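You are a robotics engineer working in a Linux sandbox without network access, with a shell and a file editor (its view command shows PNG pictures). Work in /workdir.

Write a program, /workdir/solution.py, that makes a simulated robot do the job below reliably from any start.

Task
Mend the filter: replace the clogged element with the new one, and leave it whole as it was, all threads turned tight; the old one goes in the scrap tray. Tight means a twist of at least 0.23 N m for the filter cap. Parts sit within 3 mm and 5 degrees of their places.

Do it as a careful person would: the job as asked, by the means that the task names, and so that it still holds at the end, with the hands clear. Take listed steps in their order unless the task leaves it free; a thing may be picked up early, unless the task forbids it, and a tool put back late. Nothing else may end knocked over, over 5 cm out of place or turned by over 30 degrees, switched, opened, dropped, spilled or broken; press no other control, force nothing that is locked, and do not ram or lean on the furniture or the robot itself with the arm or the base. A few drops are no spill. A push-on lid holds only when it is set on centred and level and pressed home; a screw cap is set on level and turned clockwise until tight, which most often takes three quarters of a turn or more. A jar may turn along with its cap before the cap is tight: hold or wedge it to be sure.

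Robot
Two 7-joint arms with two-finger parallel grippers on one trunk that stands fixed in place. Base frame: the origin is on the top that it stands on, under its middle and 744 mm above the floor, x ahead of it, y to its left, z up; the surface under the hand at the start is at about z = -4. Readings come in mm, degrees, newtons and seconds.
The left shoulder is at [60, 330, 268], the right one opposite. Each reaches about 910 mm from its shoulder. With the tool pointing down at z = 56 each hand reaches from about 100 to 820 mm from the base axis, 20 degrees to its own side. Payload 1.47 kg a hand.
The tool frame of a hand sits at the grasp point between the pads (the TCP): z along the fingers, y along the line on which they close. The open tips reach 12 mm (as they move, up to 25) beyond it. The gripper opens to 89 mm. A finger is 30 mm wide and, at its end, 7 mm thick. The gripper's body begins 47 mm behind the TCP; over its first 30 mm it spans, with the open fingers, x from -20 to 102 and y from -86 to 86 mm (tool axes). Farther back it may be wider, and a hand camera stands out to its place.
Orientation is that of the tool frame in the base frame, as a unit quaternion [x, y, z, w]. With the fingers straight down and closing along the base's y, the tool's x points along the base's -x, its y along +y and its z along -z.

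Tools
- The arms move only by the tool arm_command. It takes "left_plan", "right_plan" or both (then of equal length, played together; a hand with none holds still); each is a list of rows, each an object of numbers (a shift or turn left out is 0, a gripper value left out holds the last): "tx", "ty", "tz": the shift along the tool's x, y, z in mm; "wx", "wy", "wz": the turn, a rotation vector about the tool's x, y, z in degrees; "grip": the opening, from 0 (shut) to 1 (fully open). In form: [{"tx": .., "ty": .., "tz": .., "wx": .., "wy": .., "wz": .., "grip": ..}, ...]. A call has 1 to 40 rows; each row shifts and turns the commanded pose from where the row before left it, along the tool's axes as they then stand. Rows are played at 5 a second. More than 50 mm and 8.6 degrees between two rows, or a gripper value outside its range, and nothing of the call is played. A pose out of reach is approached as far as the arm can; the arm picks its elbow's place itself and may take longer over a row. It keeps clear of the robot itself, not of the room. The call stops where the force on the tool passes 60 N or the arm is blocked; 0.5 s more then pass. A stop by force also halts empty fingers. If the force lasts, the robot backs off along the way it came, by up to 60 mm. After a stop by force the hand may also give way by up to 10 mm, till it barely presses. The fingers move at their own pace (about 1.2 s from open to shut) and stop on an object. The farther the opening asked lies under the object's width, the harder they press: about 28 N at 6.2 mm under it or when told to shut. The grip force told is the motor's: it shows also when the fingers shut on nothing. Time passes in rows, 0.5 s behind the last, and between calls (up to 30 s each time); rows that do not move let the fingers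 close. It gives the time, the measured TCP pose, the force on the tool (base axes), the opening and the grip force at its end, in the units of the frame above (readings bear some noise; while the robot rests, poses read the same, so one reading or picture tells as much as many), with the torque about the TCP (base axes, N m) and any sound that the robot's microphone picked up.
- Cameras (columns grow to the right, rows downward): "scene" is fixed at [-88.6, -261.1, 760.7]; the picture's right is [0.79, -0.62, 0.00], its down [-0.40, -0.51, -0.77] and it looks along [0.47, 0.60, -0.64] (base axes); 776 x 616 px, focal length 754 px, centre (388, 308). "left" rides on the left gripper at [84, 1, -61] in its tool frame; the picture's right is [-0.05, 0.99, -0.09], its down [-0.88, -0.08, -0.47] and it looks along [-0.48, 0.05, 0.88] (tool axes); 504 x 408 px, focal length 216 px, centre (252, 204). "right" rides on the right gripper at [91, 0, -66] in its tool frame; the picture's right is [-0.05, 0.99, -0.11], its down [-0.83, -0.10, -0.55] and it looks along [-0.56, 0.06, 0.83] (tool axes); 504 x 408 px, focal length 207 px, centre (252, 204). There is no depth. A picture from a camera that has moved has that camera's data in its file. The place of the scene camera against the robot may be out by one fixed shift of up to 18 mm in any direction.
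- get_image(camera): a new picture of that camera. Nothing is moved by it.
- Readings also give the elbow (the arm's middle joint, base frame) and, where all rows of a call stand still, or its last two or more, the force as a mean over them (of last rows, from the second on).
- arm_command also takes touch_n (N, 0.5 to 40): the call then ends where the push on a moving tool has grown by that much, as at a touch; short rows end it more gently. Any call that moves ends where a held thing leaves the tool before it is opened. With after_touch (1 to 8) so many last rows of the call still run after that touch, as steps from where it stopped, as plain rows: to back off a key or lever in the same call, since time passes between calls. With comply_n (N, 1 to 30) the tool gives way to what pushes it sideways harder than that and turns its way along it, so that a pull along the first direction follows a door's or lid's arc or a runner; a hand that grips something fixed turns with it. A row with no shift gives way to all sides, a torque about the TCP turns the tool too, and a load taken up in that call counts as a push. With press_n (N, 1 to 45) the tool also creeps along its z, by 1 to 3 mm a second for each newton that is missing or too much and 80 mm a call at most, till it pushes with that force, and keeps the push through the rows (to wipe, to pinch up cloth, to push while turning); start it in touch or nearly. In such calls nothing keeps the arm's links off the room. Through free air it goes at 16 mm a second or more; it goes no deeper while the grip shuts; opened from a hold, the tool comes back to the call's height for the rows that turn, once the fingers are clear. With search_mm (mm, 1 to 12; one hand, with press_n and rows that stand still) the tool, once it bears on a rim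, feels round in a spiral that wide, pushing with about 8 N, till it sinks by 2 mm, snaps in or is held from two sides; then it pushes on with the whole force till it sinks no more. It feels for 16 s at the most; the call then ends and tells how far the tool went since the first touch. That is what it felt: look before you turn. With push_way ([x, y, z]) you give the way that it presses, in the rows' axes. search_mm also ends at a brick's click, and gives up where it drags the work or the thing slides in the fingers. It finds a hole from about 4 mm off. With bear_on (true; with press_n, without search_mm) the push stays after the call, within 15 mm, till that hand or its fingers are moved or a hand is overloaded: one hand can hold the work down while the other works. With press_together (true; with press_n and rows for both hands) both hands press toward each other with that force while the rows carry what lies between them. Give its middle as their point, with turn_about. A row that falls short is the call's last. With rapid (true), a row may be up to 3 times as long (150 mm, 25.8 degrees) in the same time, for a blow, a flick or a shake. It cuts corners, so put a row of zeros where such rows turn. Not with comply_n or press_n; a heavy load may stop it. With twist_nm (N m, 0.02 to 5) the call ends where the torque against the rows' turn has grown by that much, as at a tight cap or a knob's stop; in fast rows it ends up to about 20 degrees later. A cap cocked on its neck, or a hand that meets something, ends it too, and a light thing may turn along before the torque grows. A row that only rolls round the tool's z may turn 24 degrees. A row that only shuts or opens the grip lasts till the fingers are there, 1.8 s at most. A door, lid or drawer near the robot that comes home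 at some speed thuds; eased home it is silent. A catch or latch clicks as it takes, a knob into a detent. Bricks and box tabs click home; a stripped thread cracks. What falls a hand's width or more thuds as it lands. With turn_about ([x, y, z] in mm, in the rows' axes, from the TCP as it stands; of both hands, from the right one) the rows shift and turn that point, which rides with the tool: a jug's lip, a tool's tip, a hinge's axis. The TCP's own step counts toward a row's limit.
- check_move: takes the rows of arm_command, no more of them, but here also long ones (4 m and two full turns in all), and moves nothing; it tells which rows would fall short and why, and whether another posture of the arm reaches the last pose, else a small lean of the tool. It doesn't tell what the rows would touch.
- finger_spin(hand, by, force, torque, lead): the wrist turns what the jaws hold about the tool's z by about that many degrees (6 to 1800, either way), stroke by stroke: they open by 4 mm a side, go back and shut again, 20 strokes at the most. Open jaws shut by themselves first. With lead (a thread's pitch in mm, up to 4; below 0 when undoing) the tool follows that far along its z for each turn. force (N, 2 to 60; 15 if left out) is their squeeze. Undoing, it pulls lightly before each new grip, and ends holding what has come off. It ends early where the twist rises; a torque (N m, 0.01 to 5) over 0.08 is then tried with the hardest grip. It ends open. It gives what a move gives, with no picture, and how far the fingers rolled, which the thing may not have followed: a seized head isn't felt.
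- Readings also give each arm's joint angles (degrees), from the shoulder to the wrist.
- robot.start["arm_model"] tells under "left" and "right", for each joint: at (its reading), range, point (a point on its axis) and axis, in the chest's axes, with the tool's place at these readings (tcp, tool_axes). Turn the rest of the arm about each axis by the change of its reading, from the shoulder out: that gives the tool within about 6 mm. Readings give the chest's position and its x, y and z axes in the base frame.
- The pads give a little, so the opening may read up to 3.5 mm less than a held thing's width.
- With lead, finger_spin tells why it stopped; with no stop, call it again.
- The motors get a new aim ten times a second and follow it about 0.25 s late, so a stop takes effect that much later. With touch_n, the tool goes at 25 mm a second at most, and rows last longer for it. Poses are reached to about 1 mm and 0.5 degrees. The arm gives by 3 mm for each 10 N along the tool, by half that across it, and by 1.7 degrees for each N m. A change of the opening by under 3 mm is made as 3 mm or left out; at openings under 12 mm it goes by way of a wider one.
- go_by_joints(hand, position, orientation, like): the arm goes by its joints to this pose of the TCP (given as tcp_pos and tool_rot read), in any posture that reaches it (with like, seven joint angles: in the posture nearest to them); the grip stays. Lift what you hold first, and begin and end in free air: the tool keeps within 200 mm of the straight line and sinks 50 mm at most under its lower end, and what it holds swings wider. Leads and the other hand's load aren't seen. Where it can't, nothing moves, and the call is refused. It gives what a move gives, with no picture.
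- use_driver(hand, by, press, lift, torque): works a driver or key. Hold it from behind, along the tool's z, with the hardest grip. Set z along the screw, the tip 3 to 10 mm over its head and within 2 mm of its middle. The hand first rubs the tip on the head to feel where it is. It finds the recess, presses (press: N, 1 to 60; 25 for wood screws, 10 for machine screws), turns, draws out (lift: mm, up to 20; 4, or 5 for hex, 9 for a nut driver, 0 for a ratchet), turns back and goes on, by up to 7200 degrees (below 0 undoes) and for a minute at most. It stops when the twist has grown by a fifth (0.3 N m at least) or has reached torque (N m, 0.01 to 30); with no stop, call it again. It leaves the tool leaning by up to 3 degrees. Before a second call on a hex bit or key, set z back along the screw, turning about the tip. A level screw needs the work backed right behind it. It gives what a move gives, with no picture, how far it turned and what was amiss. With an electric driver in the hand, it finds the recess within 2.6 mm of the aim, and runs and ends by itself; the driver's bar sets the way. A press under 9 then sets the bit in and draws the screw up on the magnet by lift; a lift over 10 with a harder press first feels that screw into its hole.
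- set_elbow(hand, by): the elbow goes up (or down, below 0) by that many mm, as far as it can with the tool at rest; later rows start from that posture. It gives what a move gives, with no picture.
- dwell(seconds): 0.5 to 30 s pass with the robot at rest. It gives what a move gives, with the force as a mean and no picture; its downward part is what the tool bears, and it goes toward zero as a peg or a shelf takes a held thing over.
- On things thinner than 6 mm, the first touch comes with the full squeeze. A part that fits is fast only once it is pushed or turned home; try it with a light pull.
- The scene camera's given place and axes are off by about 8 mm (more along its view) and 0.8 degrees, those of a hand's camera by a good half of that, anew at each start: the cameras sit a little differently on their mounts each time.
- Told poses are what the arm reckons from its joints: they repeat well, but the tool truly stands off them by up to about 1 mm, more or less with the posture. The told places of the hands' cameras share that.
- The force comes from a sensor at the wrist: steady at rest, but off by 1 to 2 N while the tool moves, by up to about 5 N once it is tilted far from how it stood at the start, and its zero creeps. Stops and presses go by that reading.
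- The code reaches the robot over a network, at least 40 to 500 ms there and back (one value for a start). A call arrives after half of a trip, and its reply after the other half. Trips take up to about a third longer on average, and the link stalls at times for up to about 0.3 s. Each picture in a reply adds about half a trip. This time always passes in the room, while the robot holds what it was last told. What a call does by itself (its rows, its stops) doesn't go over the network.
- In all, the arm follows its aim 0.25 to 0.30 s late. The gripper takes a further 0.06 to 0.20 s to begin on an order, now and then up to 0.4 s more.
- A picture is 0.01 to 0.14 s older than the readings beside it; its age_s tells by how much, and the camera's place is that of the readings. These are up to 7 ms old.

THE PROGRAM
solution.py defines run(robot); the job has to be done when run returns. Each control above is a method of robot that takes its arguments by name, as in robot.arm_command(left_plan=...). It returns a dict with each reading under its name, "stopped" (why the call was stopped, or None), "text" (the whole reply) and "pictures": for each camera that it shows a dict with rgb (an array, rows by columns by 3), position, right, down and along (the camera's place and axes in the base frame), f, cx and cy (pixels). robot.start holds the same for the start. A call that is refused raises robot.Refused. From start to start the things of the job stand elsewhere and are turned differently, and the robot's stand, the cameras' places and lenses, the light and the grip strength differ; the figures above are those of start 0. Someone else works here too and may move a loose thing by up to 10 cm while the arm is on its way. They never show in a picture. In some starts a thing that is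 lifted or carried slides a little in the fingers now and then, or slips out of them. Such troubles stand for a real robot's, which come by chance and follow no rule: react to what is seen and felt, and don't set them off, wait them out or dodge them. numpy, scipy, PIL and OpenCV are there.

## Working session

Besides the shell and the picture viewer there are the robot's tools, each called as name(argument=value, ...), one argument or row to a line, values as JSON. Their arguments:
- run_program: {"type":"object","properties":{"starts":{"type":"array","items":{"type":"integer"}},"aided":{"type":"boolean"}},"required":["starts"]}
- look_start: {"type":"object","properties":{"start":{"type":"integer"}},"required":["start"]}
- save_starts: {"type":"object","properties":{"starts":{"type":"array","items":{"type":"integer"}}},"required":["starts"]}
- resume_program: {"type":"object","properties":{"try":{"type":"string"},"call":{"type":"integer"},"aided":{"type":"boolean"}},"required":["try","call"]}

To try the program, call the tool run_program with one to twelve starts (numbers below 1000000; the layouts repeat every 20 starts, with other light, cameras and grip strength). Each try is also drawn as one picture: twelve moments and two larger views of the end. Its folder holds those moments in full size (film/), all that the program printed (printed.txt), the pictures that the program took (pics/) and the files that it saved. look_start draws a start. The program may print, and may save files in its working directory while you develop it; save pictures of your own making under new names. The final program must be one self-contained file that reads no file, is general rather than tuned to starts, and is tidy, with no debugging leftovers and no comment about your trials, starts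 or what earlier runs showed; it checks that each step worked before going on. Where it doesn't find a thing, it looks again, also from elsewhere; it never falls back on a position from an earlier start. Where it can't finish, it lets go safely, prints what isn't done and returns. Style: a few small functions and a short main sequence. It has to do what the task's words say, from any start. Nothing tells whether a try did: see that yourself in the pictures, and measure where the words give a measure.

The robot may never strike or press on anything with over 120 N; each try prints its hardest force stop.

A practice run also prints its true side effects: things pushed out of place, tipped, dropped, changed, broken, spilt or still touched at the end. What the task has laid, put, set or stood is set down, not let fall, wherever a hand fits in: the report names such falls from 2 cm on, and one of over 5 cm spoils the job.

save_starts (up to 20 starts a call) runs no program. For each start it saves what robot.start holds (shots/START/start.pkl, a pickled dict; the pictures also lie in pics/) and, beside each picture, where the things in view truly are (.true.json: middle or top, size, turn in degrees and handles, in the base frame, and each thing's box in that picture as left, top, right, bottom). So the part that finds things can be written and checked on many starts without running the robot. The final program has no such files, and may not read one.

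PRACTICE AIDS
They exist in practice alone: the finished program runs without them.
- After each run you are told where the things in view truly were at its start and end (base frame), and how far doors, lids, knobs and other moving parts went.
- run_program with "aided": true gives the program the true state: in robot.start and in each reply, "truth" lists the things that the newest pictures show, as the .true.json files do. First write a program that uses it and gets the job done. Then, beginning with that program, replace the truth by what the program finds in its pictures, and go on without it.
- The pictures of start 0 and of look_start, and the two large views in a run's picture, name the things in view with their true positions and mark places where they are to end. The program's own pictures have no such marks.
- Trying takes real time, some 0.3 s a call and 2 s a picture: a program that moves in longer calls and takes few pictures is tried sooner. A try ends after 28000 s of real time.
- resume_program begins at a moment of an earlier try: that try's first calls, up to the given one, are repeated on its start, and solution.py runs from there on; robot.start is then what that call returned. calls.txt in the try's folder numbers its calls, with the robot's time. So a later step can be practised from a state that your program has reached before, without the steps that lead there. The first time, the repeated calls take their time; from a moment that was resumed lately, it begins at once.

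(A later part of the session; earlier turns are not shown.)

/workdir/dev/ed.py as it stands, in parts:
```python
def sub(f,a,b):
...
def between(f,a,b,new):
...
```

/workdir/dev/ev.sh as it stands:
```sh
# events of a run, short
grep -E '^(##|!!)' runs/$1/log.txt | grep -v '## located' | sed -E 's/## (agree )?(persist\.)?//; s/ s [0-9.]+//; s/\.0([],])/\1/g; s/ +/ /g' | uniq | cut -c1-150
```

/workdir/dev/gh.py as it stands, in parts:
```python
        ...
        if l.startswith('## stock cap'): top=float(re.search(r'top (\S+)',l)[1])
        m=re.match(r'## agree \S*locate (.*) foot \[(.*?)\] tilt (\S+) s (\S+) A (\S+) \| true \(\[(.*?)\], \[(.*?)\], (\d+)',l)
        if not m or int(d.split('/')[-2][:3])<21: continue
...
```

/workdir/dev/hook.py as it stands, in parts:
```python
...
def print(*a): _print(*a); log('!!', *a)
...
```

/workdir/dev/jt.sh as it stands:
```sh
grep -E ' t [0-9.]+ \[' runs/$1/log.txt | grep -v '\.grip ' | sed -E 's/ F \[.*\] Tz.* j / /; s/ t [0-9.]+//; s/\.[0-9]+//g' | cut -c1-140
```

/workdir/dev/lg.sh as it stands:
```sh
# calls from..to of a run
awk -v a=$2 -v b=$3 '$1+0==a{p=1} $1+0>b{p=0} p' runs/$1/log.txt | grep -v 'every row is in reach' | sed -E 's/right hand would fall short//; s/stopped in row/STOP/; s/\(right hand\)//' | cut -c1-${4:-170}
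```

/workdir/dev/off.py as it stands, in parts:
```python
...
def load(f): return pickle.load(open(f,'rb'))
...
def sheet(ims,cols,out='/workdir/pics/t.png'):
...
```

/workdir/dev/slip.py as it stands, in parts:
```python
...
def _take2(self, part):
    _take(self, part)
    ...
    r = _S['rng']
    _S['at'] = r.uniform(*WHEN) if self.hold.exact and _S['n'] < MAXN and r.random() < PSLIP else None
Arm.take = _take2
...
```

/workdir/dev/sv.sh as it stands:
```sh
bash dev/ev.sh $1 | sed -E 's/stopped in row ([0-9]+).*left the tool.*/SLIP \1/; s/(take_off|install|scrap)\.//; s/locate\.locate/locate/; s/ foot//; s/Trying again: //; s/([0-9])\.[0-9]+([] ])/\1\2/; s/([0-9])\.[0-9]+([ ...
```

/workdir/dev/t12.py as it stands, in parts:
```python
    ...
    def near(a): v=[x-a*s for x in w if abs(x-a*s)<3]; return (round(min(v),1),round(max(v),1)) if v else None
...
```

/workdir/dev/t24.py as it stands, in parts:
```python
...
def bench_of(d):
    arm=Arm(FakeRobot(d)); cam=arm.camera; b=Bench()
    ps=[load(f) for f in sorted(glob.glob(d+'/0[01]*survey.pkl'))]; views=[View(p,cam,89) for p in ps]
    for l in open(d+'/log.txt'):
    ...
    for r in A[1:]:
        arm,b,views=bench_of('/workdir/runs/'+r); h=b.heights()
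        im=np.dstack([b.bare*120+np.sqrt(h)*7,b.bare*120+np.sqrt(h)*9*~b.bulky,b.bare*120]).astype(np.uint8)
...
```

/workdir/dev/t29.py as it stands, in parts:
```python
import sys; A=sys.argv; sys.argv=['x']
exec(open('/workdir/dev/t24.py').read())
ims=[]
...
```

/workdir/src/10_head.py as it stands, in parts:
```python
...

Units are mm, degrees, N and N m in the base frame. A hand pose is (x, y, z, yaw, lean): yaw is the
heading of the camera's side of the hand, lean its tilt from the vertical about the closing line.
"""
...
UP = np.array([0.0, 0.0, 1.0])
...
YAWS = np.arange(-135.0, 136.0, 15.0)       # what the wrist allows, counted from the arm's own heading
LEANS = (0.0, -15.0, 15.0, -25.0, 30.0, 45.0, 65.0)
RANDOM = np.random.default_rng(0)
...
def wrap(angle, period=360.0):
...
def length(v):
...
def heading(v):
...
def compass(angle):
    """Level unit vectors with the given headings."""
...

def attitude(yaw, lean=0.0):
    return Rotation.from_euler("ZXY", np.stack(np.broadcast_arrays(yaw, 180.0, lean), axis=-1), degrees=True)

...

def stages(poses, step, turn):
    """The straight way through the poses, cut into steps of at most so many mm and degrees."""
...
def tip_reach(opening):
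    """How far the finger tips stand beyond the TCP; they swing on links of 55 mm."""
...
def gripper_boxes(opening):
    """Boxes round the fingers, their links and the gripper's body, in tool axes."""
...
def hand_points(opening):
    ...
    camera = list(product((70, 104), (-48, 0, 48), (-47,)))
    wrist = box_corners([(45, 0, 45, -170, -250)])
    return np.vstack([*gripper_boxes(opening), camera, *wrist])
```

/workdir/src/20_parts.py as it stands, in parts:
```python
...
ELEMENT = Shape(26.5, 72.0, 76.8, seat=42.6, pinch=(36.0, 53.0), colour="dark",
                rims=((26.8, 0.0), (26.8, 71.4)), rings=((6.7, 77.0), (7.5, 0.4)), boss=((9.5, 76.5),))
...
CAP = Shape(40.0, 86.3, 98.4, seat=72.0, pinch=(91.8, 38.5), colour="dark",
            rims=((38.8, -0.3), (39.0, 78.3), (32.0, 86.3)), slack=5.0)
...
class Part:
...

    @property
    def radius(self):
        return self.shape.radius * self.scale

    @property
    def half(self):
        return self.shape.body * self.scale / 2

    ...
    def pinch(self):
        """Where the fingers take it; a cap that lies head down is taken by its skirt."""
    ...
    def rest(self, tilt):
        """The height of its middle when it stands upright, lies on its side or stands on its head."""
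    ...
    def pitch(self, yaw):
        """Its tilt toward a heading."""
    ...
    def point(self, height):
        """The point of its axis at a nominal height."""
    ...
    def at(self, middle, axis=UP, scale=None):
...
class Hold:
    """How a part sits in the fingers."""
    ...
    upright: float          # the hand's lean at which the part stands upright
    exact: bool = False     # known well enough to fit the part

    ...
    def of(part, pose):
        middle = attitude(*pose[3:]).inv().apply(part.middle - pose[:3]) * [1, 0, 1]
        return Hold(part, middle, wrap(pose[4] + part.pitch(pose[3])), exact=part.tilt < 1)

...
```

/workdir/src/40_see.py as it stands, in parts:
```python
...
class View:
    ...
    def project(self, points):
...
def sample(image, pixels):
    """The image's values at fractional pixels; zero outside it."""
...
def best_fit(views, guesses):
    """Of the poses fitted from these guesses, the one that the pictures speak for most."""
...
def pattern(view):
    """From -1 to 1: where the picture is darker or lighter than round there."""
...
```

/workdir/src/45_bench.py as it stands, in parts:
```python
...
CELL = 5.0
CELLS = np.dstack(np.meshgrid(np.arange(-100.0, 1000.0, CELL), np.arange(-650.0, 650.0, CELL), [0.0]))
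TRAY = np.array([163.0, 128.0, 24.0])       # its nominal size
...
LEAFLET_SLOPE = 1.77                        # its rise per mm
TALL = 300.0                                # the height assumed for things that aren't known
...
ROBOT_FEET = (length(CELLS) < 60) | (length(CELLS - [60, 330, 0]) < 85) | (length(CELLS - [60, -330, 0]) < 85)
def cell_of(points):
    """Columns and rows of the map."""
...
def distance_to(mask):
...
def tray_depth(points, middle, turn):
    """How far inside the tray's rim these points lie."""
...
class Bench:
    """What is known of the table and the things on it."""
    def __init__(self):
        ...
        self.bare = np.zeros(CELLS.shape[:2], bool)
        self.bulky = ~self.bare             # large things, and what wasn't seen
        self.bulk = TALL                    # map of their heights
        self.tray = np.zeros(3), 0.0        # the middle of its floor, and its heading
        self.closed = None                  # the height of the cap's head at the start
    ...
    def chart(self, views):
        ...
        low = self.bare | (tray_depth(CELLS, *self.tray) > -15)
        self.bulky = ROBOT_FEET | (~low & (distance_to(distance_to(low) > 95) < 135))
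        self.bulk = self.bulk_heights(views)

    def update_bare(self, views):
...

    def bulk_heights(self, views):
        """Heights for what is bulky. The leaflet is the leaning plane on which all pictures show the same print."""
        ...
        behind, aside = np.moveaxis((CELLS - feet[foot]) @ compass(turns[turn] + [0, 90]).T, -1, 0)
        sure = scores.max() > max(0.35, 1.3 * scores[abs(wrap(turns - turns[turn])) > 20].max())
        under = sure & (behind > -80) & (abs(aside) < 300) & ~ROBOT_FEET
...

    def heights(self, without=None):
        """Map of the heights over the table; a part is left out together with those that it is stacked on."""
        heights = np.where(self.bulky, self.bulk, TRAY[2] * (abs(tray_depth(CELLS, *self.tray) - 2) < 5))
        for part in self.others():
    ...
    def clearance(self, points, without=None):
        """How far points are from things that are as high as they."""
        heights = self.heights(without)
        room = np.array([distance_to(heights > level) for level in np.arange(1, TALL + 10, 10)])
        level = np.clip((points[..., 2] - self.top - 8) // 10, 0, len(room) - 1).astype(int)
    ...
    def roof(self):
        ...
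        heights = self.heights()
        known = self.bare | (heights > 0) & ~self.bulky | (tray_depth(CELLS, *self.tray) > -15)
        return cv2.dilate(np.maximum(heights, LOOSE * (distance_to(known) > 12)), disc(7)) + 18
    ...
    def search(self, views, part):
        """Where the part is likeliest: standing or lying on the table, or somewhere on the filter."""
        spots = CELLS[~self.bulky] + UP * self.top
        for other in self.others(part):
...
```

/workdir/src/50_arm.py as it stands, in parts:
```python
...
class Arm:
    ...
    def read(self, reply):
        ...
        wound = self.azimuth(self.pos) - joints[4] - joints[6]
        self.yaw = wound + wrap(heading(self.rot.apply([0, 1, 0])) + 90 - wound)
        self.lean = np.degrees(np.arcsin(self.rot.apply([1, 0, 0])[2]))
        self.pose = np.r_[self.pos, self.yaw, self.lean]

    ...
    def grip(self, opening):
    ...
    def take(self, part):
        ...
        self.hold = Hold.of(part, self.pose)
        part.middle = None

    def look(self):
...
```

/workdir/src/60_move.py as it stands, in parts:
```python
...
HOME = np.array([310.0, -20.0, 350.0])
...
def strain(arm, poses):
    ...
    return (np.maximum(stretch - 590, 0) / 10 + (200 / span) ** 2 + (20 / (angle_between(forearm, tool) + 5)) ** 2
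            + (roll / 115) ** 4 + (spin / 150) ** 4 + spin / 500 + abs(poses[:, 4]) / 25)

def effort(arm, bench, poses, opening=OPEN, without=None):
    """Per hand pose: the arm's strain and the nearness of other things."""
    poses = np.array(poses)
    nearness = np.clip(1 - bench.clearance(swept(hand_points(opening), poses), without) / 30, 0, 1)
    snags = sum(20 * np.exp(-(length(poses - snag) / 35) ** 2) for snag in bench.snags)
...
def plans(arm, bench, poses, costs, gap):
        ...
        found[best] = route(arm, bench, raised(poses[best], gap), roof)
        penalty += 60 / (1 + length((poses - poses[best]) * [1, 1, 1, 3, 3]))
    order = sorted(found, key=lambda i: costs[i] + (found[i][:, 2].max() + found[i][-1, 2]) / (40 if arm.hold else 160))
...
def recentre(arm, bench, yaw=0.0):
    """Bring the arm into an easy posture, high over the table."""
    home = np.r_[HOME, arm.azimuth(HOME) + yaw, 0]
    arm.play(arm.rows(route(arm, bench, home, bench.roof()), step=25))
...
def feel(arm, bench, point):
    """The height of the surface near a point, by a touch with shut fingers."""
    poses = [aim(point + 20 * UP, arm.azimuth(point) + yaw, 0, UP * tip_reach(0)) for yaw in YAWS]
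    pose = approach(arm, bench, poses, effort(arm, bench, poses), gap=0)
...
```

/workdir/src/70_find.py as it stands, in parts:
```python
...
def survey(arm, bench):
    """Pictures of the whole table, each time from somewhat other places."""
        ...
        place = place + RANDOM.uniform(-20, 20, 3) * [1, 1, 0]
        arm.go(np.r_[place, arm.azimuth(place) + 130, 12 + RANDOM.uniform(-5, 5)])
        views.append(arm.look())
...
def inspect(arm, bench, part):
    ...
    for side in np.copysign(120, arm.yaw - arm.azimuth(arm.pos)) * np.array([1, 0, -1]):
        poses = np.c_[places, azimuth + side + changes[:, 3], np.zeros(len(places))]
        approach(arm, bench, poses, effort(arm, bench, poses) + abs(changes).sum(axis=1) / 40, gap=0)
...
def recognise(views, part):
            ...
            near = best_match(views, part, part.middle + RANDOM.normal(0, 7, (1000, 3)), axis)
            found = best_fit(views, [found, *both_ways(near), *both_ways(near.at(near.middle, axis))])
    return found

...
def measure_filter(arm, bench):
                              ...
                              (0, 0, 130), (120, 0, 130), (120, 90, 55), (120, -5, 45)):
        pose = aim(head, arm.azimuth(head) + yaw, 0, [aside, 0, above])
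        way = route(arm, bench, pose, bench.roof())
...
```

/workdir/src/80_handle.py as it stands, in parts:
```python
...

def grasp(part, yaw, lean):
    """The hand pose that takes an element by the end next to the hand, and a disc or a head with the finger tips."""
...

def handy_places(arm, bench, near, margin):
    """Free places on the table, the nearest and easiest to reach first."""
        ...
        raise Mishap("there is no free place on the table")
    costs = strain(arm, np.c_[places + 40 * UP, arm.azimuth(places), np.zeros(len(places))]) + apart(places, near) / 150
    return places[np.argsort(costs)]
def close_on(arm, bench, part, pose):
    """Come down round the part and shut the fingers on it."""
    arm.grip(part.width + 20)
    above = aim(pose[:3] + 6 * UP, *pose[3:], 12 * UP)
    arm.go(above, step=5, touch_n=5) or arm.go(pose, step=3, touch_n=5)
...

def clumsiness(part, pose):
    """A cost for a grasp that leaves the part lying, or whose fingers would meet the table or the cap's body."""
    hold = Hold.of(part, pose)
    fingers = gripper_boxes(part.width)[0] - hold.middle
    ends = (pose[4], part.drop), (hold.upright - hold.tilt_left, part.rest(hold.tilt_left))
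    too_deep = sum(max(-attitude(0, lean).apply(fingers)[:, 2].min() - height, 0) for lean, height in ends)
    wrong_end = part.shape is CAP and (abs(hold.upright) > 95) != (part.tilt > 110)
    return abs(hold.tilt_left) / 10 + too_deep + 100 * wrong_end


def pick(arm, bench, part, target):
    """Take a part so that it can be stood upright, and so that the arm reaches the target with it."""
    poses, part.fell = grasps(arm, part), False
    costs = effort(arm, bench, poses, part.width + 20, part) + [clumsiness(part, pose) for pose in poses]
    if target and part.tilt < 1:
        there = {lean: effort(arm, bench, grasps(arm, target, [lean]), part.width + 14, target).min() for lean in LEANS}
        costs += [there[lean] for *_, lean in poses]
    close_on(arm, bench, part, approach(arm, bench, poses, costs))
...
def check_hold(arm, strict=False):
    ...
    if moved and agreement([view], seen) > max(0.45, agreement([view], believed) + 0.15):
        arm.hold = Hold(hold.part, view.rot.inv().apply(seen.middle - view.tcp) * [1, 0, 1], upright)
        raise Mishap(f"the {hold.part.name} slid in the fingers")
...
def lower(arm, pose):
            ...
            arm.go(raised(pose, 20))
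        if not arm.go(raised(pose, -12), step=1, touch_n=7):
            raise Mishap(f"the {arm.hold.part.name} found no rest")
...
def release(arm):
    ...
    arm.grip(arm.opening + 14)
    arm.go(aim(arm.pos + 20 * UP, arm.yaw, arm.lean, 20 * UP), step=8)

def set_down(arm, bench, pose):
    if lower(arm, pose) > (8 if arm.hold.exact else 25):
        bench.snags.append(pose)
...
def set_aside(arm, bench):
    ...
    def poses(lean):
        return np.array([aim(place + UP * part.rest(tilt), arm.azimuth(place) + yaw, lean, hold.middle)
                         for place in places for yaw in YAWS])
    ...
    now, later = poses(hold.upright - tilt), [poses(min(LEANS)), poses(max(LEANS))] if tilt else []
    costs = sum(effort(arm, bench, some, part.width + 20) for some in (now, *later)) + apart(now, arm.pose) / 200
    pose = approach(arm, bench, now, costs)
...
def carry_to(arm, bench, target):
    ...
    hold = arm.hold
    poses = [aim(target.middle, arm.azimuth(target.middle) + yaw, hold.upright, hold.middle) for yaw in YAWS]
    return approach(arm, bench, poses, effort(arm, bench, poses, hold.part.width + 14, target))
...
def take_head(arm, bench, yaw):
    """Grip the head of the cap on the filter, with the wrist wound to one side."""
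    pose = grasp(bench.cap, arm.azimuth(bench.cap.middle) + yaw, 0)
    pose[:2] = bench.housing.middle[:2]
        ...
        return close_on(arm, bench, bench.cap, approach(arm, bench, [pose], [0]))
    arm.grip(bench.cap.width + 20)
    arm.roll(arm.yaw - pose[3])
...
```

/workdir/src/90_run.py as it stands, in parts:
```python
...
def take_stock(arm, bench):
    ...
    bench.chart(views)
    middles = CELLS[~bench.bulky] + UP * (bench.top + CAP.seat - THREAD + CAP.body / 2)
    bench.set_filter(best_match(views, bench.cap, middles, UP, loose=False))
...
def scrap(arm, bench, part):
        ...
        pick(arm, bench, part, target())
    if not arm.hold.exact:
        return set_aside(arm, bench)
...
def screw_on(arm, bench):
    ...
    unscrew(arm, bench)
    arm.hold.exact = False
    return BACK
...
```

```bash
cd /workdir && grep -H "agree.*locate.*tilt 1[78][0-9]" runs/033_start150/log.txt runs/025_start115/log.txt | sed -E 's/.*_start([0-9]+).*locate/\1/' | cut -c1-130; bash dev/lg.sh 033_start144 99 256 135 | grep -v "CHECK\|PIC\|grip \|located\|lower" | sed -E 's/ Tz .* j / /; s/take_off\.//; s/ t [0-9.]+//; s/## agree//; s/([0-9])\.[0-9]+([],])/\1\2/g; s/locate.inspect.approach/insp/' | cut -c1-120 | head -64
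```

```text
150 clogged element foot [ 574.78 -413.99   67.42] tilt 179.8 s 1.020 A 0.84 | true ([574.0, -414.0], [-6.0, 72.0], 0)
150 new element foot [350.4  122.58  67.59] tilt 179.7 s 1.020 A 0.80 | true ([350.0, 122.0], [-6.0, 72.0], 0)
115 new element foot [256.19 355.58  59.27] tilt 179.7 s 0.928 A 0.82 | true ([256.0, 356.0], [-8.0, 64.0], 0)
99 set_aside.approach [266, 151, 245] F [0, 0, -0] [45, 11, 24, 102, -5, 69, -92]  
!! INJECT slip cap [266.1 151.2 245]
!! Trying again: injected slip of the cap
103 insp [273, 119, 218] F [-0, 0, -0] [40, 6, 25, 112, -3, 63, -118]  
107 insp [273, 119, 218] F [-0, 0, -0] [45, 6, 20, 112, -2, 63, 2]  
110 insp [273, 119, 218] F [-0, 0, 0] [50, 6, 16, 112, -2, 62, 121]  
 locate cap foot [273.21 118.3   23] tilt 10.3 s 0.921 A 0.44 | true ([233, 225], [-20, 96], 141)
113 insp [235, 219, 175] F [0, 0, 0] [60, 23, 14, 96, -6, 62, 124]  
116 insp [235, 219, 175] F [0, 0, 0] [46, 26, 32, 95, -16, 63, 10]  
119 insp [235, 218, 176] F [-0, 0, -0] [32, 32, 51, 95, -27, 66, -103]  
 locate cap foot [243.74 198.42  73] tilt 140.2 s 0.921 A 0.84 | true ([233, 225], [-20, 96], 141)
121 pick.approach.recentre [310, -19, 351] F [-0, 0, -0] [5, -20, 38, 112, 12, 85, -11]  
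122 approach.recentre.unwind [310, -20, 350] F [-0, 0, 0] [49, -15, 2, 113, 0, 83, 0]  
124 pick.approach [238, 210, 126] F [-0, 0, 0] [59, 25, 14, 101, -7, 54, -37]  
126 pick.close_on [239, 208, 82] F [-0, 0, 0] [61, 29, 12, 104, -8, 48, -38]  
127 pick.close_on [239, 209, 65] F [0, 0, 0] [62, 31, 11, 104, -9, 46, -37]  
130 set_aside.approach [238, 210, 187] F [-0, 0, -1] [60, 22, 14, 96, -6, 64, -38] 
131 set_aside.approach [638, -263, 74] F [-0, 0, -0] [31, 46, -11, 86, -41, 73, 129]
138 set_aside.set_down.release [637, -247, 66] F [-0, 0, 0] [32, 48, -11, 83, -40, 75, 130]  
140 insp [636, -247, 134] F [-0, 0, 0] [33, 41, -11, 83, -40, 79, 125]  
141 insp [639, -289, 145] F [-0, 0, 0] [7, 26, -4, 96, 2, 58, 119]  
144 insp [640, -289, 145] F [-0, 0, 0] [-8, 27, 15, 96, -8, 59, 5]  
147 insp [639, -288, 146] F [-0, 0, 0] [-23, 29, 33, 96, -18, 60, -108]  
 locate cap foot [ 630.28 -249.88   27] tilt 89.8 s 0.921 A 0.74 | true ([633, -295], [-14, 71], 90)
150 pick.approach [635, -347, 127] F [-0, 0, 0] [3, 26, -5, 100, 3, 54, 83]  
152 pick.close_on [635, -346, 67] F [-0, 0, 0] [3, 31, -5, 102, 4, 47, 83]  
153 pick.close_on [635, -346, 48] F [-0, 0, 0] [3, 33, -5, 102, 4, 45, 83]  
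156 set_aside.approach [635, -345, 95] F [-0, 0, -1] [3, 29, -6, 101, 3, 51, 83]  
157 set_aside.approach [591, -197, 94] F [-0, 0, -0] [9, 24, 5, 109, -2, 48, 70]  
163 set_aside.set_down.release [592, -196, 90] F [-0, 0, 0] [10, 25, 5, 108, -2, 47, 71]  
165 insp [592, -195, 137] F [-0, 0, 0] [10, 20, 5, 106, -2, 54, 70]  
166 insp [561, -149, 146] F [-0, 0, 0] [20, 17, 0, 110, 0, 54, 120]  
170 insp [561, -150, 146] F [-0, 0, 0] [6, 17, 14, 110, -5, 53, 4]  
173 insp [560, -149, 145] F [-0, 0, 0] [-8, 19, 30, 109, -12, 55, -111]  
 locate cap foot [ 540.04 -115.07   27] tilt 89.1 s 0.921 A 0.69 | true ([566, -153], [-14, 71], 90)
176 pick.approach [599, -201, 132] F [-0, 0, -0] [4, 31, 1, 91, 22, 72, 51]  
178 pick.close_on [602, -205, 58] F [-0, 0, 0] [4, 38, 2, 93, 23, 64, 48]  
179 pick.close_on [598, -201, 43] F [-0, 0, -0] [4, 38, 2, 94, 24, 62, 47]  
182 set_aside.approach [598, -201, 98] F [-0, 0, -1] [4, 33, 1, 93, 23, 68, 49]  
183 set_aside.approach [674, -197, 142] F [-0, 0, -0] [49, 46, -25, 87, -51, 68, 122
189 set_aside.set_down.release [665, -181, 125] F [-0, -0, 0] [50, 47, -24, 87, -50, 69, 124] 
191 insp [666, -181, 139] F [-0, 0, 0] [51, 46, -25, 87, -50, 69, 123]  
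192 insp [630, -218, 151] F [-0, 0, 0] [21, 26, -12, 96, 6, 59, 116]  
196 insp [630, -217, 151] F [-0, 0, 0] [6, 25, 6, 97, -3, 58, 2]  
199 insp [630, -217, 152] F [-0, 0, 0] [-10, 28, 26, 96, -13, 60, -112]  
 locate cap foot [ 679.44 -211.11   -6] tilt 0.6 s 0.921 A 0.90 | true ([680, -211], [-7, 84], 0)
202 insp [272, 118, 202] F [-0, 0, 0] [14, 10, 53, 113, -9, 61, -113]  
204 inspect.approach.recentre [310, -20, 349] F [-0, 0, 0] [-4, -23, 44, 112, 16, 85, -15]  
205 approach.recentre.unwind [309, -20, 350] F [-0, 0, 0] [49, -16, 2, 113, 0, 82, -1]  
207 insp [274, 119, 201] F [-0, 0, 0] [55, 7, 10, 113, -2, 60, 1]  
210 insp [274, 119, 200] F [-0, 0, 0] [59, 7, 6, 113, -1, 60, 120]  
 locate retainer foot [285.64 102.02 105] tilt 68.5 s 0.921 A 0.36 | true ([617, -122], [-7, 5], 180)
213 insp [512, 61, 128] F [-0, 0, 0] [47, 30, -8, 92, 5, 57, 117]  
216 insp [512, 62, 128] F [-0, 0, 0] [30, 31, 13, 92, -8, 58, 5]  
219 insp [512, 62, 127] F [-0, 0, 0] [14, 35, 33, 92, -21, 60, -107]  
 locate retainer foot [600.67 156.41  15] tilt 89.1 s 0.921 A 0.58 | true ([617, -122], [-7, 5], 180)
221 locate.survey.recentre [310, -20, 350] F [-0, 0, 0] [6, -20, 37, 112, 12, 84, -141]  
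222 survey.recentre.unwind [310, -20, 349] F [-0, 0, 0] [50, -16, 1, 113, 0, 82, -130]  
224 locate.survey [296, 171, 389] F [-0, 0, 0] [57, 27, 9, 54, 2, 105, -129]  
226 locate.survey [335, -3, 399] F [-0, 0, 0] [43, -2, 3, 91, 7, 98, -134]  
228 locate.survey [348, -181, 401] F [-0, 0, 0] [35, -19, -13, 106, 7, 103, -133]  
230 locate.survey [491, -163, 399] F [-0, 0, 0] [32, 6, -16, 81, 9, 101, -135]  
233 insp [617, -125, 127] F [-0, 0, 0] [33, 30, -16, 94, 10, 57, -126]  
236 insp [617, -125, 128] F [-0, 0, 0] [50, 35, -37, 93, 24, 60, -15]  
```

```bash
cd /workdir && cat > dev/t30.py <<'E'
import sys; B=sys.argv; sys.argv=['x']
exec(open('/workdir/dev/t24.py').read())
ims=[]
for d in sorted(glob.glob('/workdir/runs/'+B[1])):
    arm,b,views=bench_of(d); h=b.heights()
    im=np.dstack([b.bare*120+np.sqrt(h)*7,b.bare*120+np.sqrt(h)*9*~b.bulky,b.bare*120]).astype(np.uint8)
    o=load(sorted(glob.glob(d+'/0[01]*survey.pkl'))[3])['truth']['leaflet']
    c=np.array(o['centre'])+np.array([[1,1],[1,-1],[-1,-1],[-1,1]])*o['size'][:2]/2@compass(np.array([0,90])+o['yaw'])
    cv2.polylines(im,[cell_of(c)],True,(0,255,255),1)
    ims.append(cv2.putText(cv2.resize(np.rot90(im.transpose(1,0,2),2),(364,308),interpolation=0),d[-3:],(3,14),0,.5,(255,255,0),1))
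print(o); sheet(ims,4)
E
python dev/t30.py '033_*'
```

```text
{'name': 'leaflet', 'centre': [631.0, 284.0, 129.0], 'size': [424.0, 194.0, 268.0], 'yaw': 5.0, 'tilt': 0, 'foot_top_z': [-5.0, 263.0]}
```

View /workdir/pics/t.png

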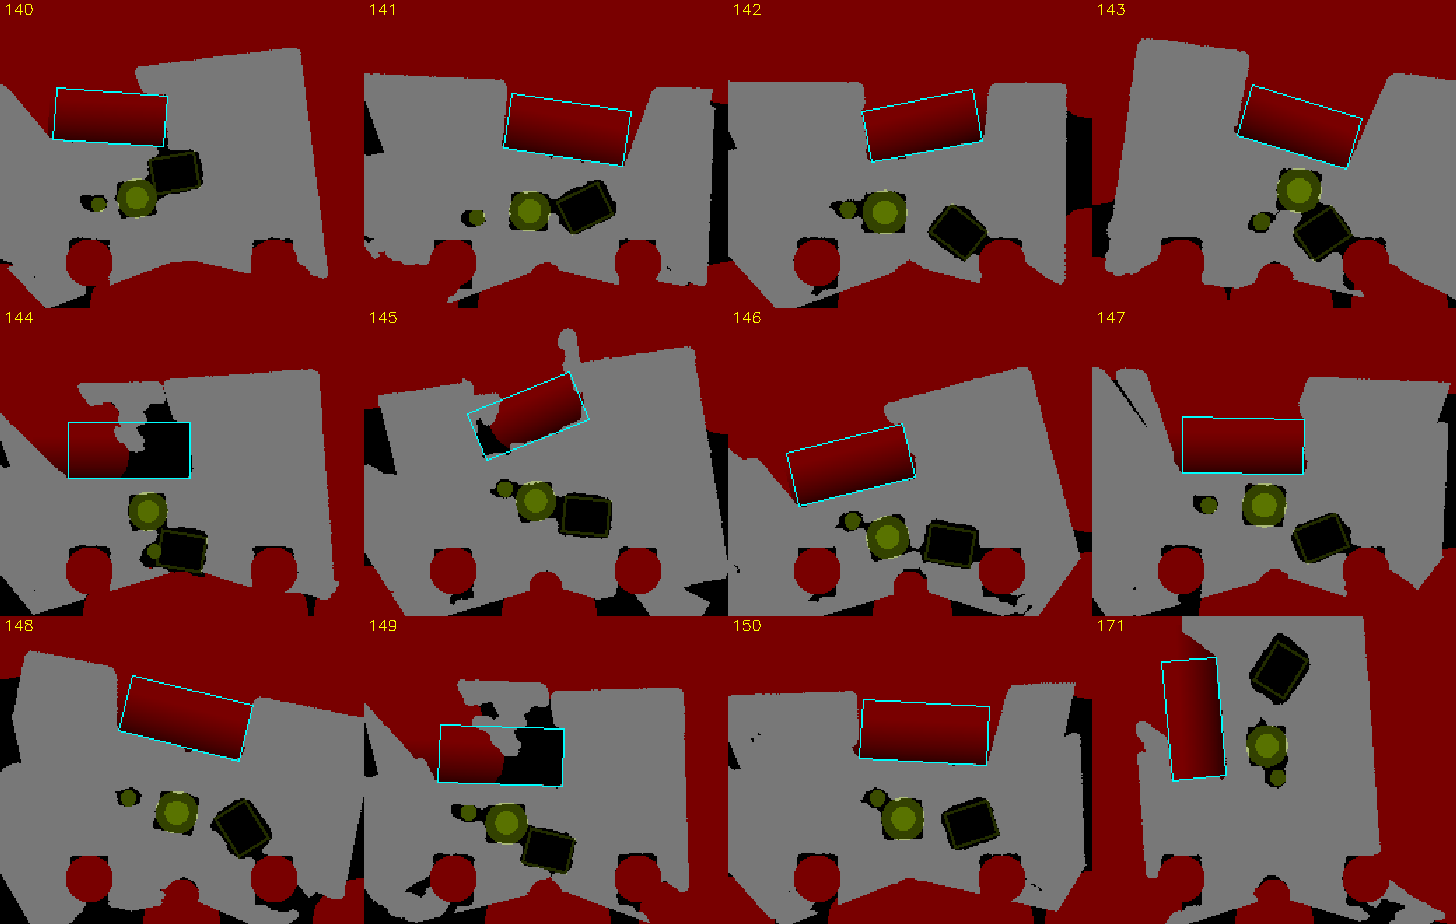

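```bash
cd /workdir && cat > dev/t31.py <<'E'
import sys,time; B=sys.argv; sys.argv=['x']
exec(open('/workdir/dev/t24.py').read())
Bench.bulk_heights=lambda s,v: TALL
def find(self,views):
    feet = CELLS[abs(distance_to(self.bare) - CELL) < 1][::5] + UP * self.top
    board = np.array(list(product(np.arange(10, 150, 12), np.arange(-190, 191, 20))))
    patterns, turns = [pattern(view) for view in views], np.arange(0.0, 360.0, 3.0)
    def sameness(turn):
        points = feet[:, None] + board @ [compass(turn) + LEAFLET_SLOPE * UP, compass(turn + 90)]
        prints = [sample(image, view.project(points)) for image, view in zip(patterns, views)]
        return sum(a * b for a, b in combinations(prints, 2)).mean(axis=1)
    scores = np.array([sameness(turn) for turn in turns])
    turn, foot = np.unravel_index(scores.argmax(), scores.shape)
    return feet[foot],turns[turn],scores.max(),scores[abs(wrap(turns - turns[turn])) > 20].max()
for d in sorted(glob.glob('/workdir/runs/'+B[1])):
    arm,b,views=bench_of(d); t=time.time(); f,turn,s,s2=find(b,views); t=time.time()-t
    o=load(sorted(glob.glob(d+'/0[01]*survey.pkl'))[3])['truth']['leaflet']; w=compass(o['yaw']+90); e=f-(o['centre']-w*o['size'][1]/2)
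    print(d[-3:],'%d,%d,%d'%tuple(o['size']),'d %.0f s %.0f t %.0f  %.2f %.2f %.0fs'%(e@w,e@compass(o['yaw']),wrap(turn-o['yaw']-90),s,s2,t),end=' | ',flush=True)
E
(python dev/t31.py '033_*' > /tmp/a.txt & python dev/t31.py '02[56]_*' > /tmp/b.txt; wait); cat /tmp/a.txt; echo; cat /tmp/b.txt
```

```text
140 397,182,251 d 2 s 61 t 1  0.82 0.55 1s | 141 430,197,271 d 1 s 16 t 0  1.03 0.33 1s | 142 404,185,255 d 3 s 18 t 1  1.20 0.49 1s | 143 406,186,256 d 4 s 35 t 2  1.20 0.48 1s | 144 433,199,273 d 4 s 97 t 3  0.88 0.46 1s | 145 394,181,249 d 4 s 22 t -1  0.53 0.29 1s | 146 428,196,270 d 1 s 22 t 1  1.11 0.47 1s | 147 433,199,274 d -0 s 61 t 1  1.25 0.44 1s | 148 442,202,279 d -1 s 16 t 2  1.00 0.46 1s | 149 443,203,280 d 1 s -3 t -1  0.92 0.35 1s | 150 453,208,286 d 1 s -14 t 3  1.04 0.43 1s | 171 424,194,268 d -1 s 41 t 1  0.53 0.26 1s | 
112 441,202,279 d 4 s 60 t 1  0.78 0.39 1s | 113 414,190,262 d 2 s 14 t 2  1.14 0.36 1s | 114 447,205,283 d 3 s 5 t 2  0.67 0.37 1s | 115 391,179,247 d 0 s 30 t 2  0.88 0.52 1s | 116 406,186,257 d -1 s 52 t 2  1.50 0.65 1s | 117 402,184,254 d 4 s 15 t 1  1.19 0.49 1s | 118 427,196,270 d -1 s -16 t 3  1.10 0.51 1s | 119 402,184,254 d 2 s 23 t 1  1.04 0.43 1s | 120 397,182,251 d 2 s -14 t 1  0.81 0.45 1s | 121 430,197,271 d 0 s 77 t 0  0.99 0.41 1s | 122 404,185,255 d 1 s -23 t 1  1.08 0.37 1s | 123 406,186,256 d -1 s 53 t 2  1.13 0.44 1s | 116 406,186,257 d 2 s 11 t -1  1.55 0.60 1s | 120 397,182,251 d 2 s -14 t 1  0.80 0.44 1s | 124 433,199,273 d 4 s 102 t 3  0.92 0.38 1s | 125 394,181,249 d 2 s 27 t 2  0.94 0.44 1s | 126 428,196,270 d 2 s 17 t -2  0.93 0.34 1s | 127 433,199,274 d 3 s 1 t -2  1.22 0.45 1s | 128 442,202,279 d 0 s 0 t 2  1.00 0.51 1s | 129 443,203,280 d 3 s 37 t -1  1.05 0.40 1s | 130 453,208,286 d -4 s -23 t 0  1.28 0.48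 1s | 131 424,194,268 d -0 s 31 t 4  0.65 0.32 1s | 132 441,202,279 d -6 s -2 t 0  0.85 0.42 1s | 133 414,190,262 d 2 s 14 t 2  1.14 0.43 1s | 
```

```bash
cd /workdir && grep "pick.approach CHECK" runs/033_start142/log.txt | head -16 | cut -d' ' -f4- | cut -c1-200 | sed -n '1,3p;7,9p'; grep "inspect.approach t" runs/033_start142/log.txt | tail -3 | cut -c1-140; grep "pick.close_on t" runs/033_start144/log.txt | tail -18 | grep stopped | sed -E 's/ Tz .* j / /' | cut -c1-110;  grep "pick.close_on t" runs/033_start14[16]/log.txt runs/033_start150/log.txt| grep stopped | sed -E 's/ Tz .* j / /' | cut -c15-130; bash dev/sv.sh 033_start141 | grep -B1 "met some"; bash dev/sv.sh 033_start146 | grep -B1 "met some"
```

```text
377 locate.inspect.approach t 554.4 [234.3, -404.6, 157.9] F [-0.1, 0.0, 0.2] Tz -0.01 w 88.8 0.1 j [-20, -62, -3, 172, -3, 70, 122]  
380 locate.inspect.approach t 560.7 [232.1, -404.5, 157.6] F [0.0, -0.3, 0.1] Tz -0.01 w 88.8 0.1 j [9, -71, -31, 171, -30, 79, 28]  
383 locate.inspect.approach t 567.2 [231.7, -404.7, 157.4] F [0.0, -0.2, 0.5] Tz -0.01 w 88.8 0.0 j [40, -97, -49, 167, -51, 105, -66]  
513 install.pick.close_on t 997.0 [217.9, 89.8, 80.4] F [-0.9, -0.6, 1.7] [52, 10, 17, 132, -4, 38, -62] stopp
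530 install.pick.close_on t 1024.2 [232.1, 76.0, 73.8] F [1.0, 1.2, 0.4] [46, 8, 13, 138, 42, 35, 69] stopped 
548 install.pick.close_on t 1057.1 [199.8, 108.3, 70.4] F [-2.0, 0.3, 0.9] [53, 29, 33, 111, -40, 72, 154] sto
567 install.pick.close_on t 1090.7 [236.6, 71.1, 76.0] F [-0.1, 2.4, 0.1] [52, 12, -4, 136, 66, 52, -139] stop
584 install.pick.close_on t 1117.8 [218.6, 90.3, 80.1] F [-1.1, -0.8, 1.7] [66, 10, 4, 132, -1, 38, 116] stopp
601 install.pick.close_on t 1147.2 [203.2, 104.3, 74.2] F [-1.7, -0.7, 1.3] [68, 22, 14, 116, -29, 62, -36] st
620 install.pick.close_on t 1178.7 [240.4, 68.6, 75.6] F [0.3, 0.5, 1.2] [-44, 98, 74, 136, -48, 43, -71] stop
640 install.pick.close_on t 1215.8 [232.2, 75.8, 73.4] F [-0.3, 0.1, 1.4] [59, 8, 1, 138, 44, 35, 68] stopped 
659 install.pick.close_on t 1243.5 [218.4, 89.9, 79.7] F [-1.5, -0.6, 2.0] [59, 9, 10, 133, -3, 37, -63] stopp
141/log.txt:260 take_off.pick.close_on t 521.7 [300.5, -185.0, 45.2] F [0.0, 0.1, -0.3] [41, -4, -9, 155, -6, 43, -9
141/log.txt:279 take_off.pick.close_on t 553.6 [303.1, -183.0, 47.7] F [0.5, 0.5, 1.4] [37, -17, -8, 172, 68, 17, 68
141/log.txt:297 take_off.pick.close_on t 585.1 [300.6, -195.2, 45.9] F [0.1, 0.4, 1.2] [61, -75, -118, 173, -86, 33,
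141/log.txt:317 take_off.pick.close_on t 624.3 [303.0, -175.2, 34.6] F [0.0, 0.1, 1.0] [6, 24, 47, 136, -43, 76, 174
146/log.txt:194 take_off.pick.close_on t 329.8 [343.1, 24.4, 39.1] F [-0.6, 0.6, -0.3] [42, 16, 9, 132, -4, 32, -132
146/log.txt:356 take_off.pick.close_on t 630.4 [257.6, -6.5, 47.6] F [-0.4, -0.2, 0.7] [46, 3, 12, 148, 0, 28, -75] 
150/log.txt:369 scrap.pick.close_on t 759.0 [580.5, -471.8, 85.1] F [0.9, -0.1, 1.7] [12, 26, -29, 111, 18, 47, -12]
locate strainer [ 303 -182 3] tilt 0.3 A 0.88 | ([303, -183], [3, 20], 0)
!! the hand met something on its way to the strainer
locate strainer [ 303 -182 3] tilt 0.1 A 0.89 | ([304, -182], [3, 20], 0)
!! the hand met something on its way to the strainer
locate strainer [ 303 -181 3] tilt 0.3 A 0.88 | ([304, -182], [3, 20], 0)
!! the hand met something on its way to the strainer
locate retainer [344 23 11] tilt 176.5 A 0.89 | ([345, 23], [-2, 12], 180)
!! the hand met something on its way to the retainer
--
locate strainer [256 -8 15] tilt 179.7 A 0.82 | ([257, -8], [-2, 16], 180)
!! the hand met something on its way to the strainer
```

```bash
cd /workdir && tail -42 runs/033_start142/log.txt | grep -a CHECK | cut -c1-230 | sed -n '1,2p;9,10p'; grep -a "^## agree.*locate new" runs/033_start144/log.txt | tail -1
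```

```text
399 pick.approach.reaches CHECK right hand would fall short: row 8, 9, 10 (row 8: the arm would meet the robot's body; short by 67.0 mm and 0.0 degrees; no clear posture reaches the last pose from here)
400 pick.approach.reaches CHECK right hand would fall short: row 8, 9, 10 (row 8: the arm would meet the robot's body; short by 68.0 mm and 0.0 degrees; no clear posture reaches the last pose from here)
## agree install.locate new element foot [191.7  115.89  19.4 ] tilt 81.7 s 0.921 A 0.88 | true ([217.0, 91.0], [-13.0, 61.0], 83)
```

```bash
cd /workdir && cp -r src bak/src5 && python - <<'E'
exec(open('dev/ed.py').read())
H='10_head.py'
sub(H,'''A hand pose is (x, y, z, yaw, lean): yaw is the
heading of the camera's side of the hand, lean its tilt from the vertical about the closing line.''','''A hand pose is (x, y, z, yaw, lean, bank): yaw is the
heading of the camera's side of the hand, lean its tilt about the closing line, bank its tilt about that heading.''')
between(H,'def attitude(','def stages(','''def attitude(yaw, lean=0.0, bank=0.0):
    return Rotation.from_euler("ZXY", np.stack(np.broadcast_arrays(yaw, 180.0 + bank, lean), axis=-1), degrees=True)


def aim(point, yaw, lean=0.0, bank=0.0, offset=(0, 0, 0)):
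    """The hand pose that brings the offset, given in tool axes, onto the point."""
    angles = np.stack(np.broadcast_arrays(yaw, lean, bank), axis=-1)
    return np.concatenate([point - attitude(yaw, lean, bank).apply(offset), angles], axis=-1)


def raised(pose, by):
    return pose + np.array([0, 0, by, 0, 0, 0])


''')
sub(H,'(45, 0, 45, -170, -250)','(45, 0, 45, -180, -290)')
P='20_parts.py'
sub(P,'''    exact: bool = False     # known well enough to fit the part''','''    doubts: int = 0         # how often this has come into doubt; a part is only fitted with none''')
sub(P,'exact=part.tilt < 1)','doubts=int(part.tilt > 1))')
A='50_arm.py'
sub(A,'''        self.yaw = wound + wrap(heading(self.rot.apply([0, 1, 0])) + 90 - wound)
        self.lean = np.degrees(np.arcsin(self.rot.apply([1, 0, 0])[2]))
        self.pose = np.r_[self.pos, self.yaw, self.lean]''','''        x, y, z = self.rot.as_matrix().T
        self.yaw, self.lean = wound + wrap(heading(y) + 90 - wound), np.degrees(np.arctan2(x[2], -z[2]))
        self.pose = aim(self.pos, self.yaw, self.lean, np.degrees(np.arcsin(-y[2])))''')
M='60_move.py'
sub(M,'abs(poses[:, 4]) / 25)','abs(poses[:, 4]) / 25 + abs(poses[:, 5]) / 6)')
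sub(M,'[1, 1, 1, 3, 3]','[1, 1, 1, 3, 3, 9]')
sub(M,'np.r_[HOME, arm.azimuth(HOME) + yaw, 0]','aim(HOME, arm.azimuth(HOME) + yaw)')
sub(M,'+ yaw, 0, UP * tip_reach(0))','+ yaw, offset=UP * tip_reach(0))')
sub(M,'without) / 30, 0, 1)','without) / 30, 0, 2)')
F='70_find.py'
sub(F,'np.r_[place, arm.azimuth(place) + 130, 12 + RANDOM.uniform(-5, 5)]','aim(place, arm.azimuth(place) + 130, 12 + RANDOM.uniform(-5, 5))')
sub(F,'np.c_[places, azimuth + side + changes[:, 3], np.zeros(len(places))]','aim(places, azimuth + side + changes[:, 3])')
sub(F,'+ yaw, 0, [aside, 0, above])','+ yaw, offset=[aside, 0, above])')
sub(F,'''*both_ways(near.at(near.middle, axis))])
    return found''','''*both_ways(near.at(near.middle, axis))])
    return best_fit(views, both_ways(found))''')
G='80_handle.py'
between(G,'def grasp(','def handy_places','''def grasp(part, yaw, lean=0.0, bank=0.0, shift=0.0):
    """The hand pose that takes an element by the end next to the hand, and a disc or a head with the finger tips."""
    height, reach, upright = part.pinch[0], tip_reach(part.width), wrap(lean + part.pitch(yaw))
    if part.shape is ELEMENT:
        height += np.clip(np.clip(30 * np.cos(np.radians(upright)), -20, 20) + shift, -28, 28)
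    if part.shape is ELEMENT or 10 < height < part.shape.body:
        return aim(part.point(height), yaw, lean, bank, [0, 0, reach - 12])
    flat = upright if part.tilt < 135 else wrap(upright, 180)
    return aim(part.point(height), yaw, lean, bank, [-12 * np.clip(flat / 15, -1, 1), 0, reach - 3.5])


def grasps(arm, part, leans=LEANS):
    """All hand poses whose fingers close across the part's axis."""
    azimuth, lying = arm.azimuth(part.middle), abs(part.tilt - 90) < 25
    yaws = [*YAWS] if length(part.axis[:2]) < 0.1 else wrap(heading(part.axis) - azimuth + np.array([0, 180]))
    banks = (0, -18, 18) if lying else (0,)
    shifts = (0, -28, 28) if lying and part.shape is ELEMENT else (0,)
    return [grasp(part, azimuth + yaw, *way) for yaw in yaws if abs(yaw) < 160 for way in product(leans, banks, shifts)]


''')
sub(G,'np.c_[places + 40 * UP, arm.azimuth(places), np.zeros(len(places))]','aim(places + 40 * UP, arm.azimuth(places))')
sub(G,'''    arm.grip(part.width + 20)
    above = aim(pose[:3] + 6 * UP, *pose[3:], 12 * UP)''','''    arm.grip(part.gape)
    above = aim(pose[:3] + 6 * UP, *pose[3:], offset=12 * UP)''')
sub(P,'''    @property
    def tilt(self):''','''    @property
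    def gape(self):
        """How far the fingers open to come down round it."""
        return self.width + (12 if self.fell and self.shape is not CAP else 20)

    @property
    def tilt(self):''')
between(G,'def clumsiness(','    if target and','''def clumsiness(part, pose):
    """A cost for a grasp that leaves the part lying, lets it swing, or has the fingers meet the table or the cap."""
    hold = Hold.of(part, pose)
    fingers = np.vstack(gripper_boxes(part.width)[:2]) - hold.middle
    ends = (attitude(*pose[3:]), part.drop), (attitude(0, hold.upright - hold.tilt_left), part.rest(hold.tilt_left))
    too_deep = sum(max(-rot.apply(fingers)[:, 2].min() - height, 0) for rot, height in ends)
    swing = (part.shape is ELEMENT) * (hold.middle[0] / 18) ** 2
    wrong_end = part.shape is CAP and (abs(hold.upright) > 95) != (part.tilt > 110)
    wrong_end |= part.shape is ELEMENT and hold.middle[2] < 5
    return abs(hold.tilt_left) / 10 + too_deep + swing + 100 * wrong_end


def pick(arm, bench, part, target):
    """Take a part so that it can be stood upright, and so that the arm reaches the target with it."""
    poses = grasps(arm, part)
    costs = effort(arm, bench, poses, part.gape, part) + [clumsiness(part, pose) for pose in poses]
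''')
sub(A,'        part.middle = None\n','        part.middle, part.fell = None, False\n')
sub(G,'* [1, 0, 1], upright)','* [1, 0, 1], upright, hold.doubts)')
sub(G,'raised(pose, -12), step=1','raised(pose, -50), step=1')
sub(G,'aim(arm.pos + 20 * UP, arm.yaw, arm.lean, 20 * UP)','aim(arm.pos + 20 * UP, *arm.pose[3:], offset=20 * UP)')
sub(G,'(8 if arm.hold.exact else 25)','8 + 17 * arm.hold.doubts')
sub(G,'+ yaw, lean, hold.middle)','+ yaw, lean, offset=hold.middle)')
sub(G,'+ yaw, hold.upright, hold.middle)','+ yaw, hold.upright, offset=hold.middle)')
sub(G,'arm.azimuth(bench.cap.middle) + yaw, 0)','arm.azimuth(bench.cap.middle) + yaw)')
sub(G,'arm.grip(bench.cap.width + 20)','arm.grip(bench.cap.gape)')
sub(G,'some, part.width + 20)','some, part.gape)')
R='90_run.py'
sub(R,'arm.grip(bench.cap.width + 20)','arm.grip(bench.cap.gape)')
sub(R,'if not arm.hold.exact:','if arm.hold.doubts:')
sub(R,'arm.hold.exact = False','arm.hold.doubts += 1')
B='45_bench.py'
sub(B,'''        self.bulky = ~self.bare             # large things, and what wasn't seen
        self.bulk = TALL                    # map of their heights
''','''        self.bulk = TALL * ~self.bare       # heights of large things, and of what wasn't seen
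''')
sub(B,'''        self.bulky = ROBOT_FEET | (~low & (distance_to(distance_to(low) > 95) < 135))
        self.bulk = self.bulk_heights(views)
''','''        self.bulk = TALL * (~low & (distance_to(distance_to(low) > 95) < 135))
        self.chart_leaflet(views, low)
        self.bulk[ROBOT_FEET] = TALL
''')
between(B,'    def bulk_heights(','        patterns, turns','''    def chart_leaflet(self, views, low):
        """The leaflet is the leaning plane on which all pictures show the same print."""
        feet = CELLS[abs(distance_to(self.bare) - CELL) < 1][::5] + UP * self.top
        board = np.array(list(product(np.arange(10, 150, 12), np.arange(-190, 191, 20))))
''')
between(B,'        sure = scores.max()','    def heights','''        front = aside[~low & (abs(behind - 50) < 30) & (abs(aside) < 340)]
        if len(front) and scores.max() > max(0.35, 1.3 * scores[abs(wrap(turns - turns[turn])) > 20].max()):
            abreast = (behind > -10) & (aside > front.min() - 20) & (aside < front.max() + 20)
            under = abreast & ((behind < 210) | (self.bulk > 0))
            self.bulk[under] = np.minimum(LEAFLET_SLOPE * (behind[under] + 20), TALL)
            self.bulk[(abs(behind + 45) <= 35) & (abs(aside) < 340)] = 0

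''')
sub(B,'np.where(self.bulky, self.bulk, TRAY[2] * (abs(tray_depth(CELLS, *self.tray) - 2) < 5))','np.maximum(self.bulk, TRAY[2] * (abs(tray_depth(CELLS, *self.tray) - 2) < 5))')
sub(B,'(heights > 0) & ~self.bulky |','(heights > self.bulk) |')
sub(B,'CELLS[~self.bulky]','CELLS[self.bulk == 0]')
sub(R,'CELLS[~bench.bulky]','CELLS[bench.bulk == 0]')
sub(B,'''"""How far points are from things that are as high as they."""''','''"""How far points are from things that are as high as they; below zero within them."""''')
sub(B,'''np.array([distance_to(heights > level) for level in np.arange(1, TALL + 10, 10)])''','''np.array([distance_to(heights > z) - distance_to(heights <= z) for z in np.arange(1, TALL + 10, 10)])''')
E
sed -i 's/~bench.bulky/(bench.bulk == 0)/' dev/hook.py; sed -i 's/~b.bulky/(b.bulk==0)/' dev/t24.py dev/t30.py; sed -i 's/self.hold.exact/not self.hold.doubts/' dev/slip.py; grep -n "bulky\|exact\b" src/*.py; python dev/t30.py '033_*' >/dev/null
```

```text
(no output)
```

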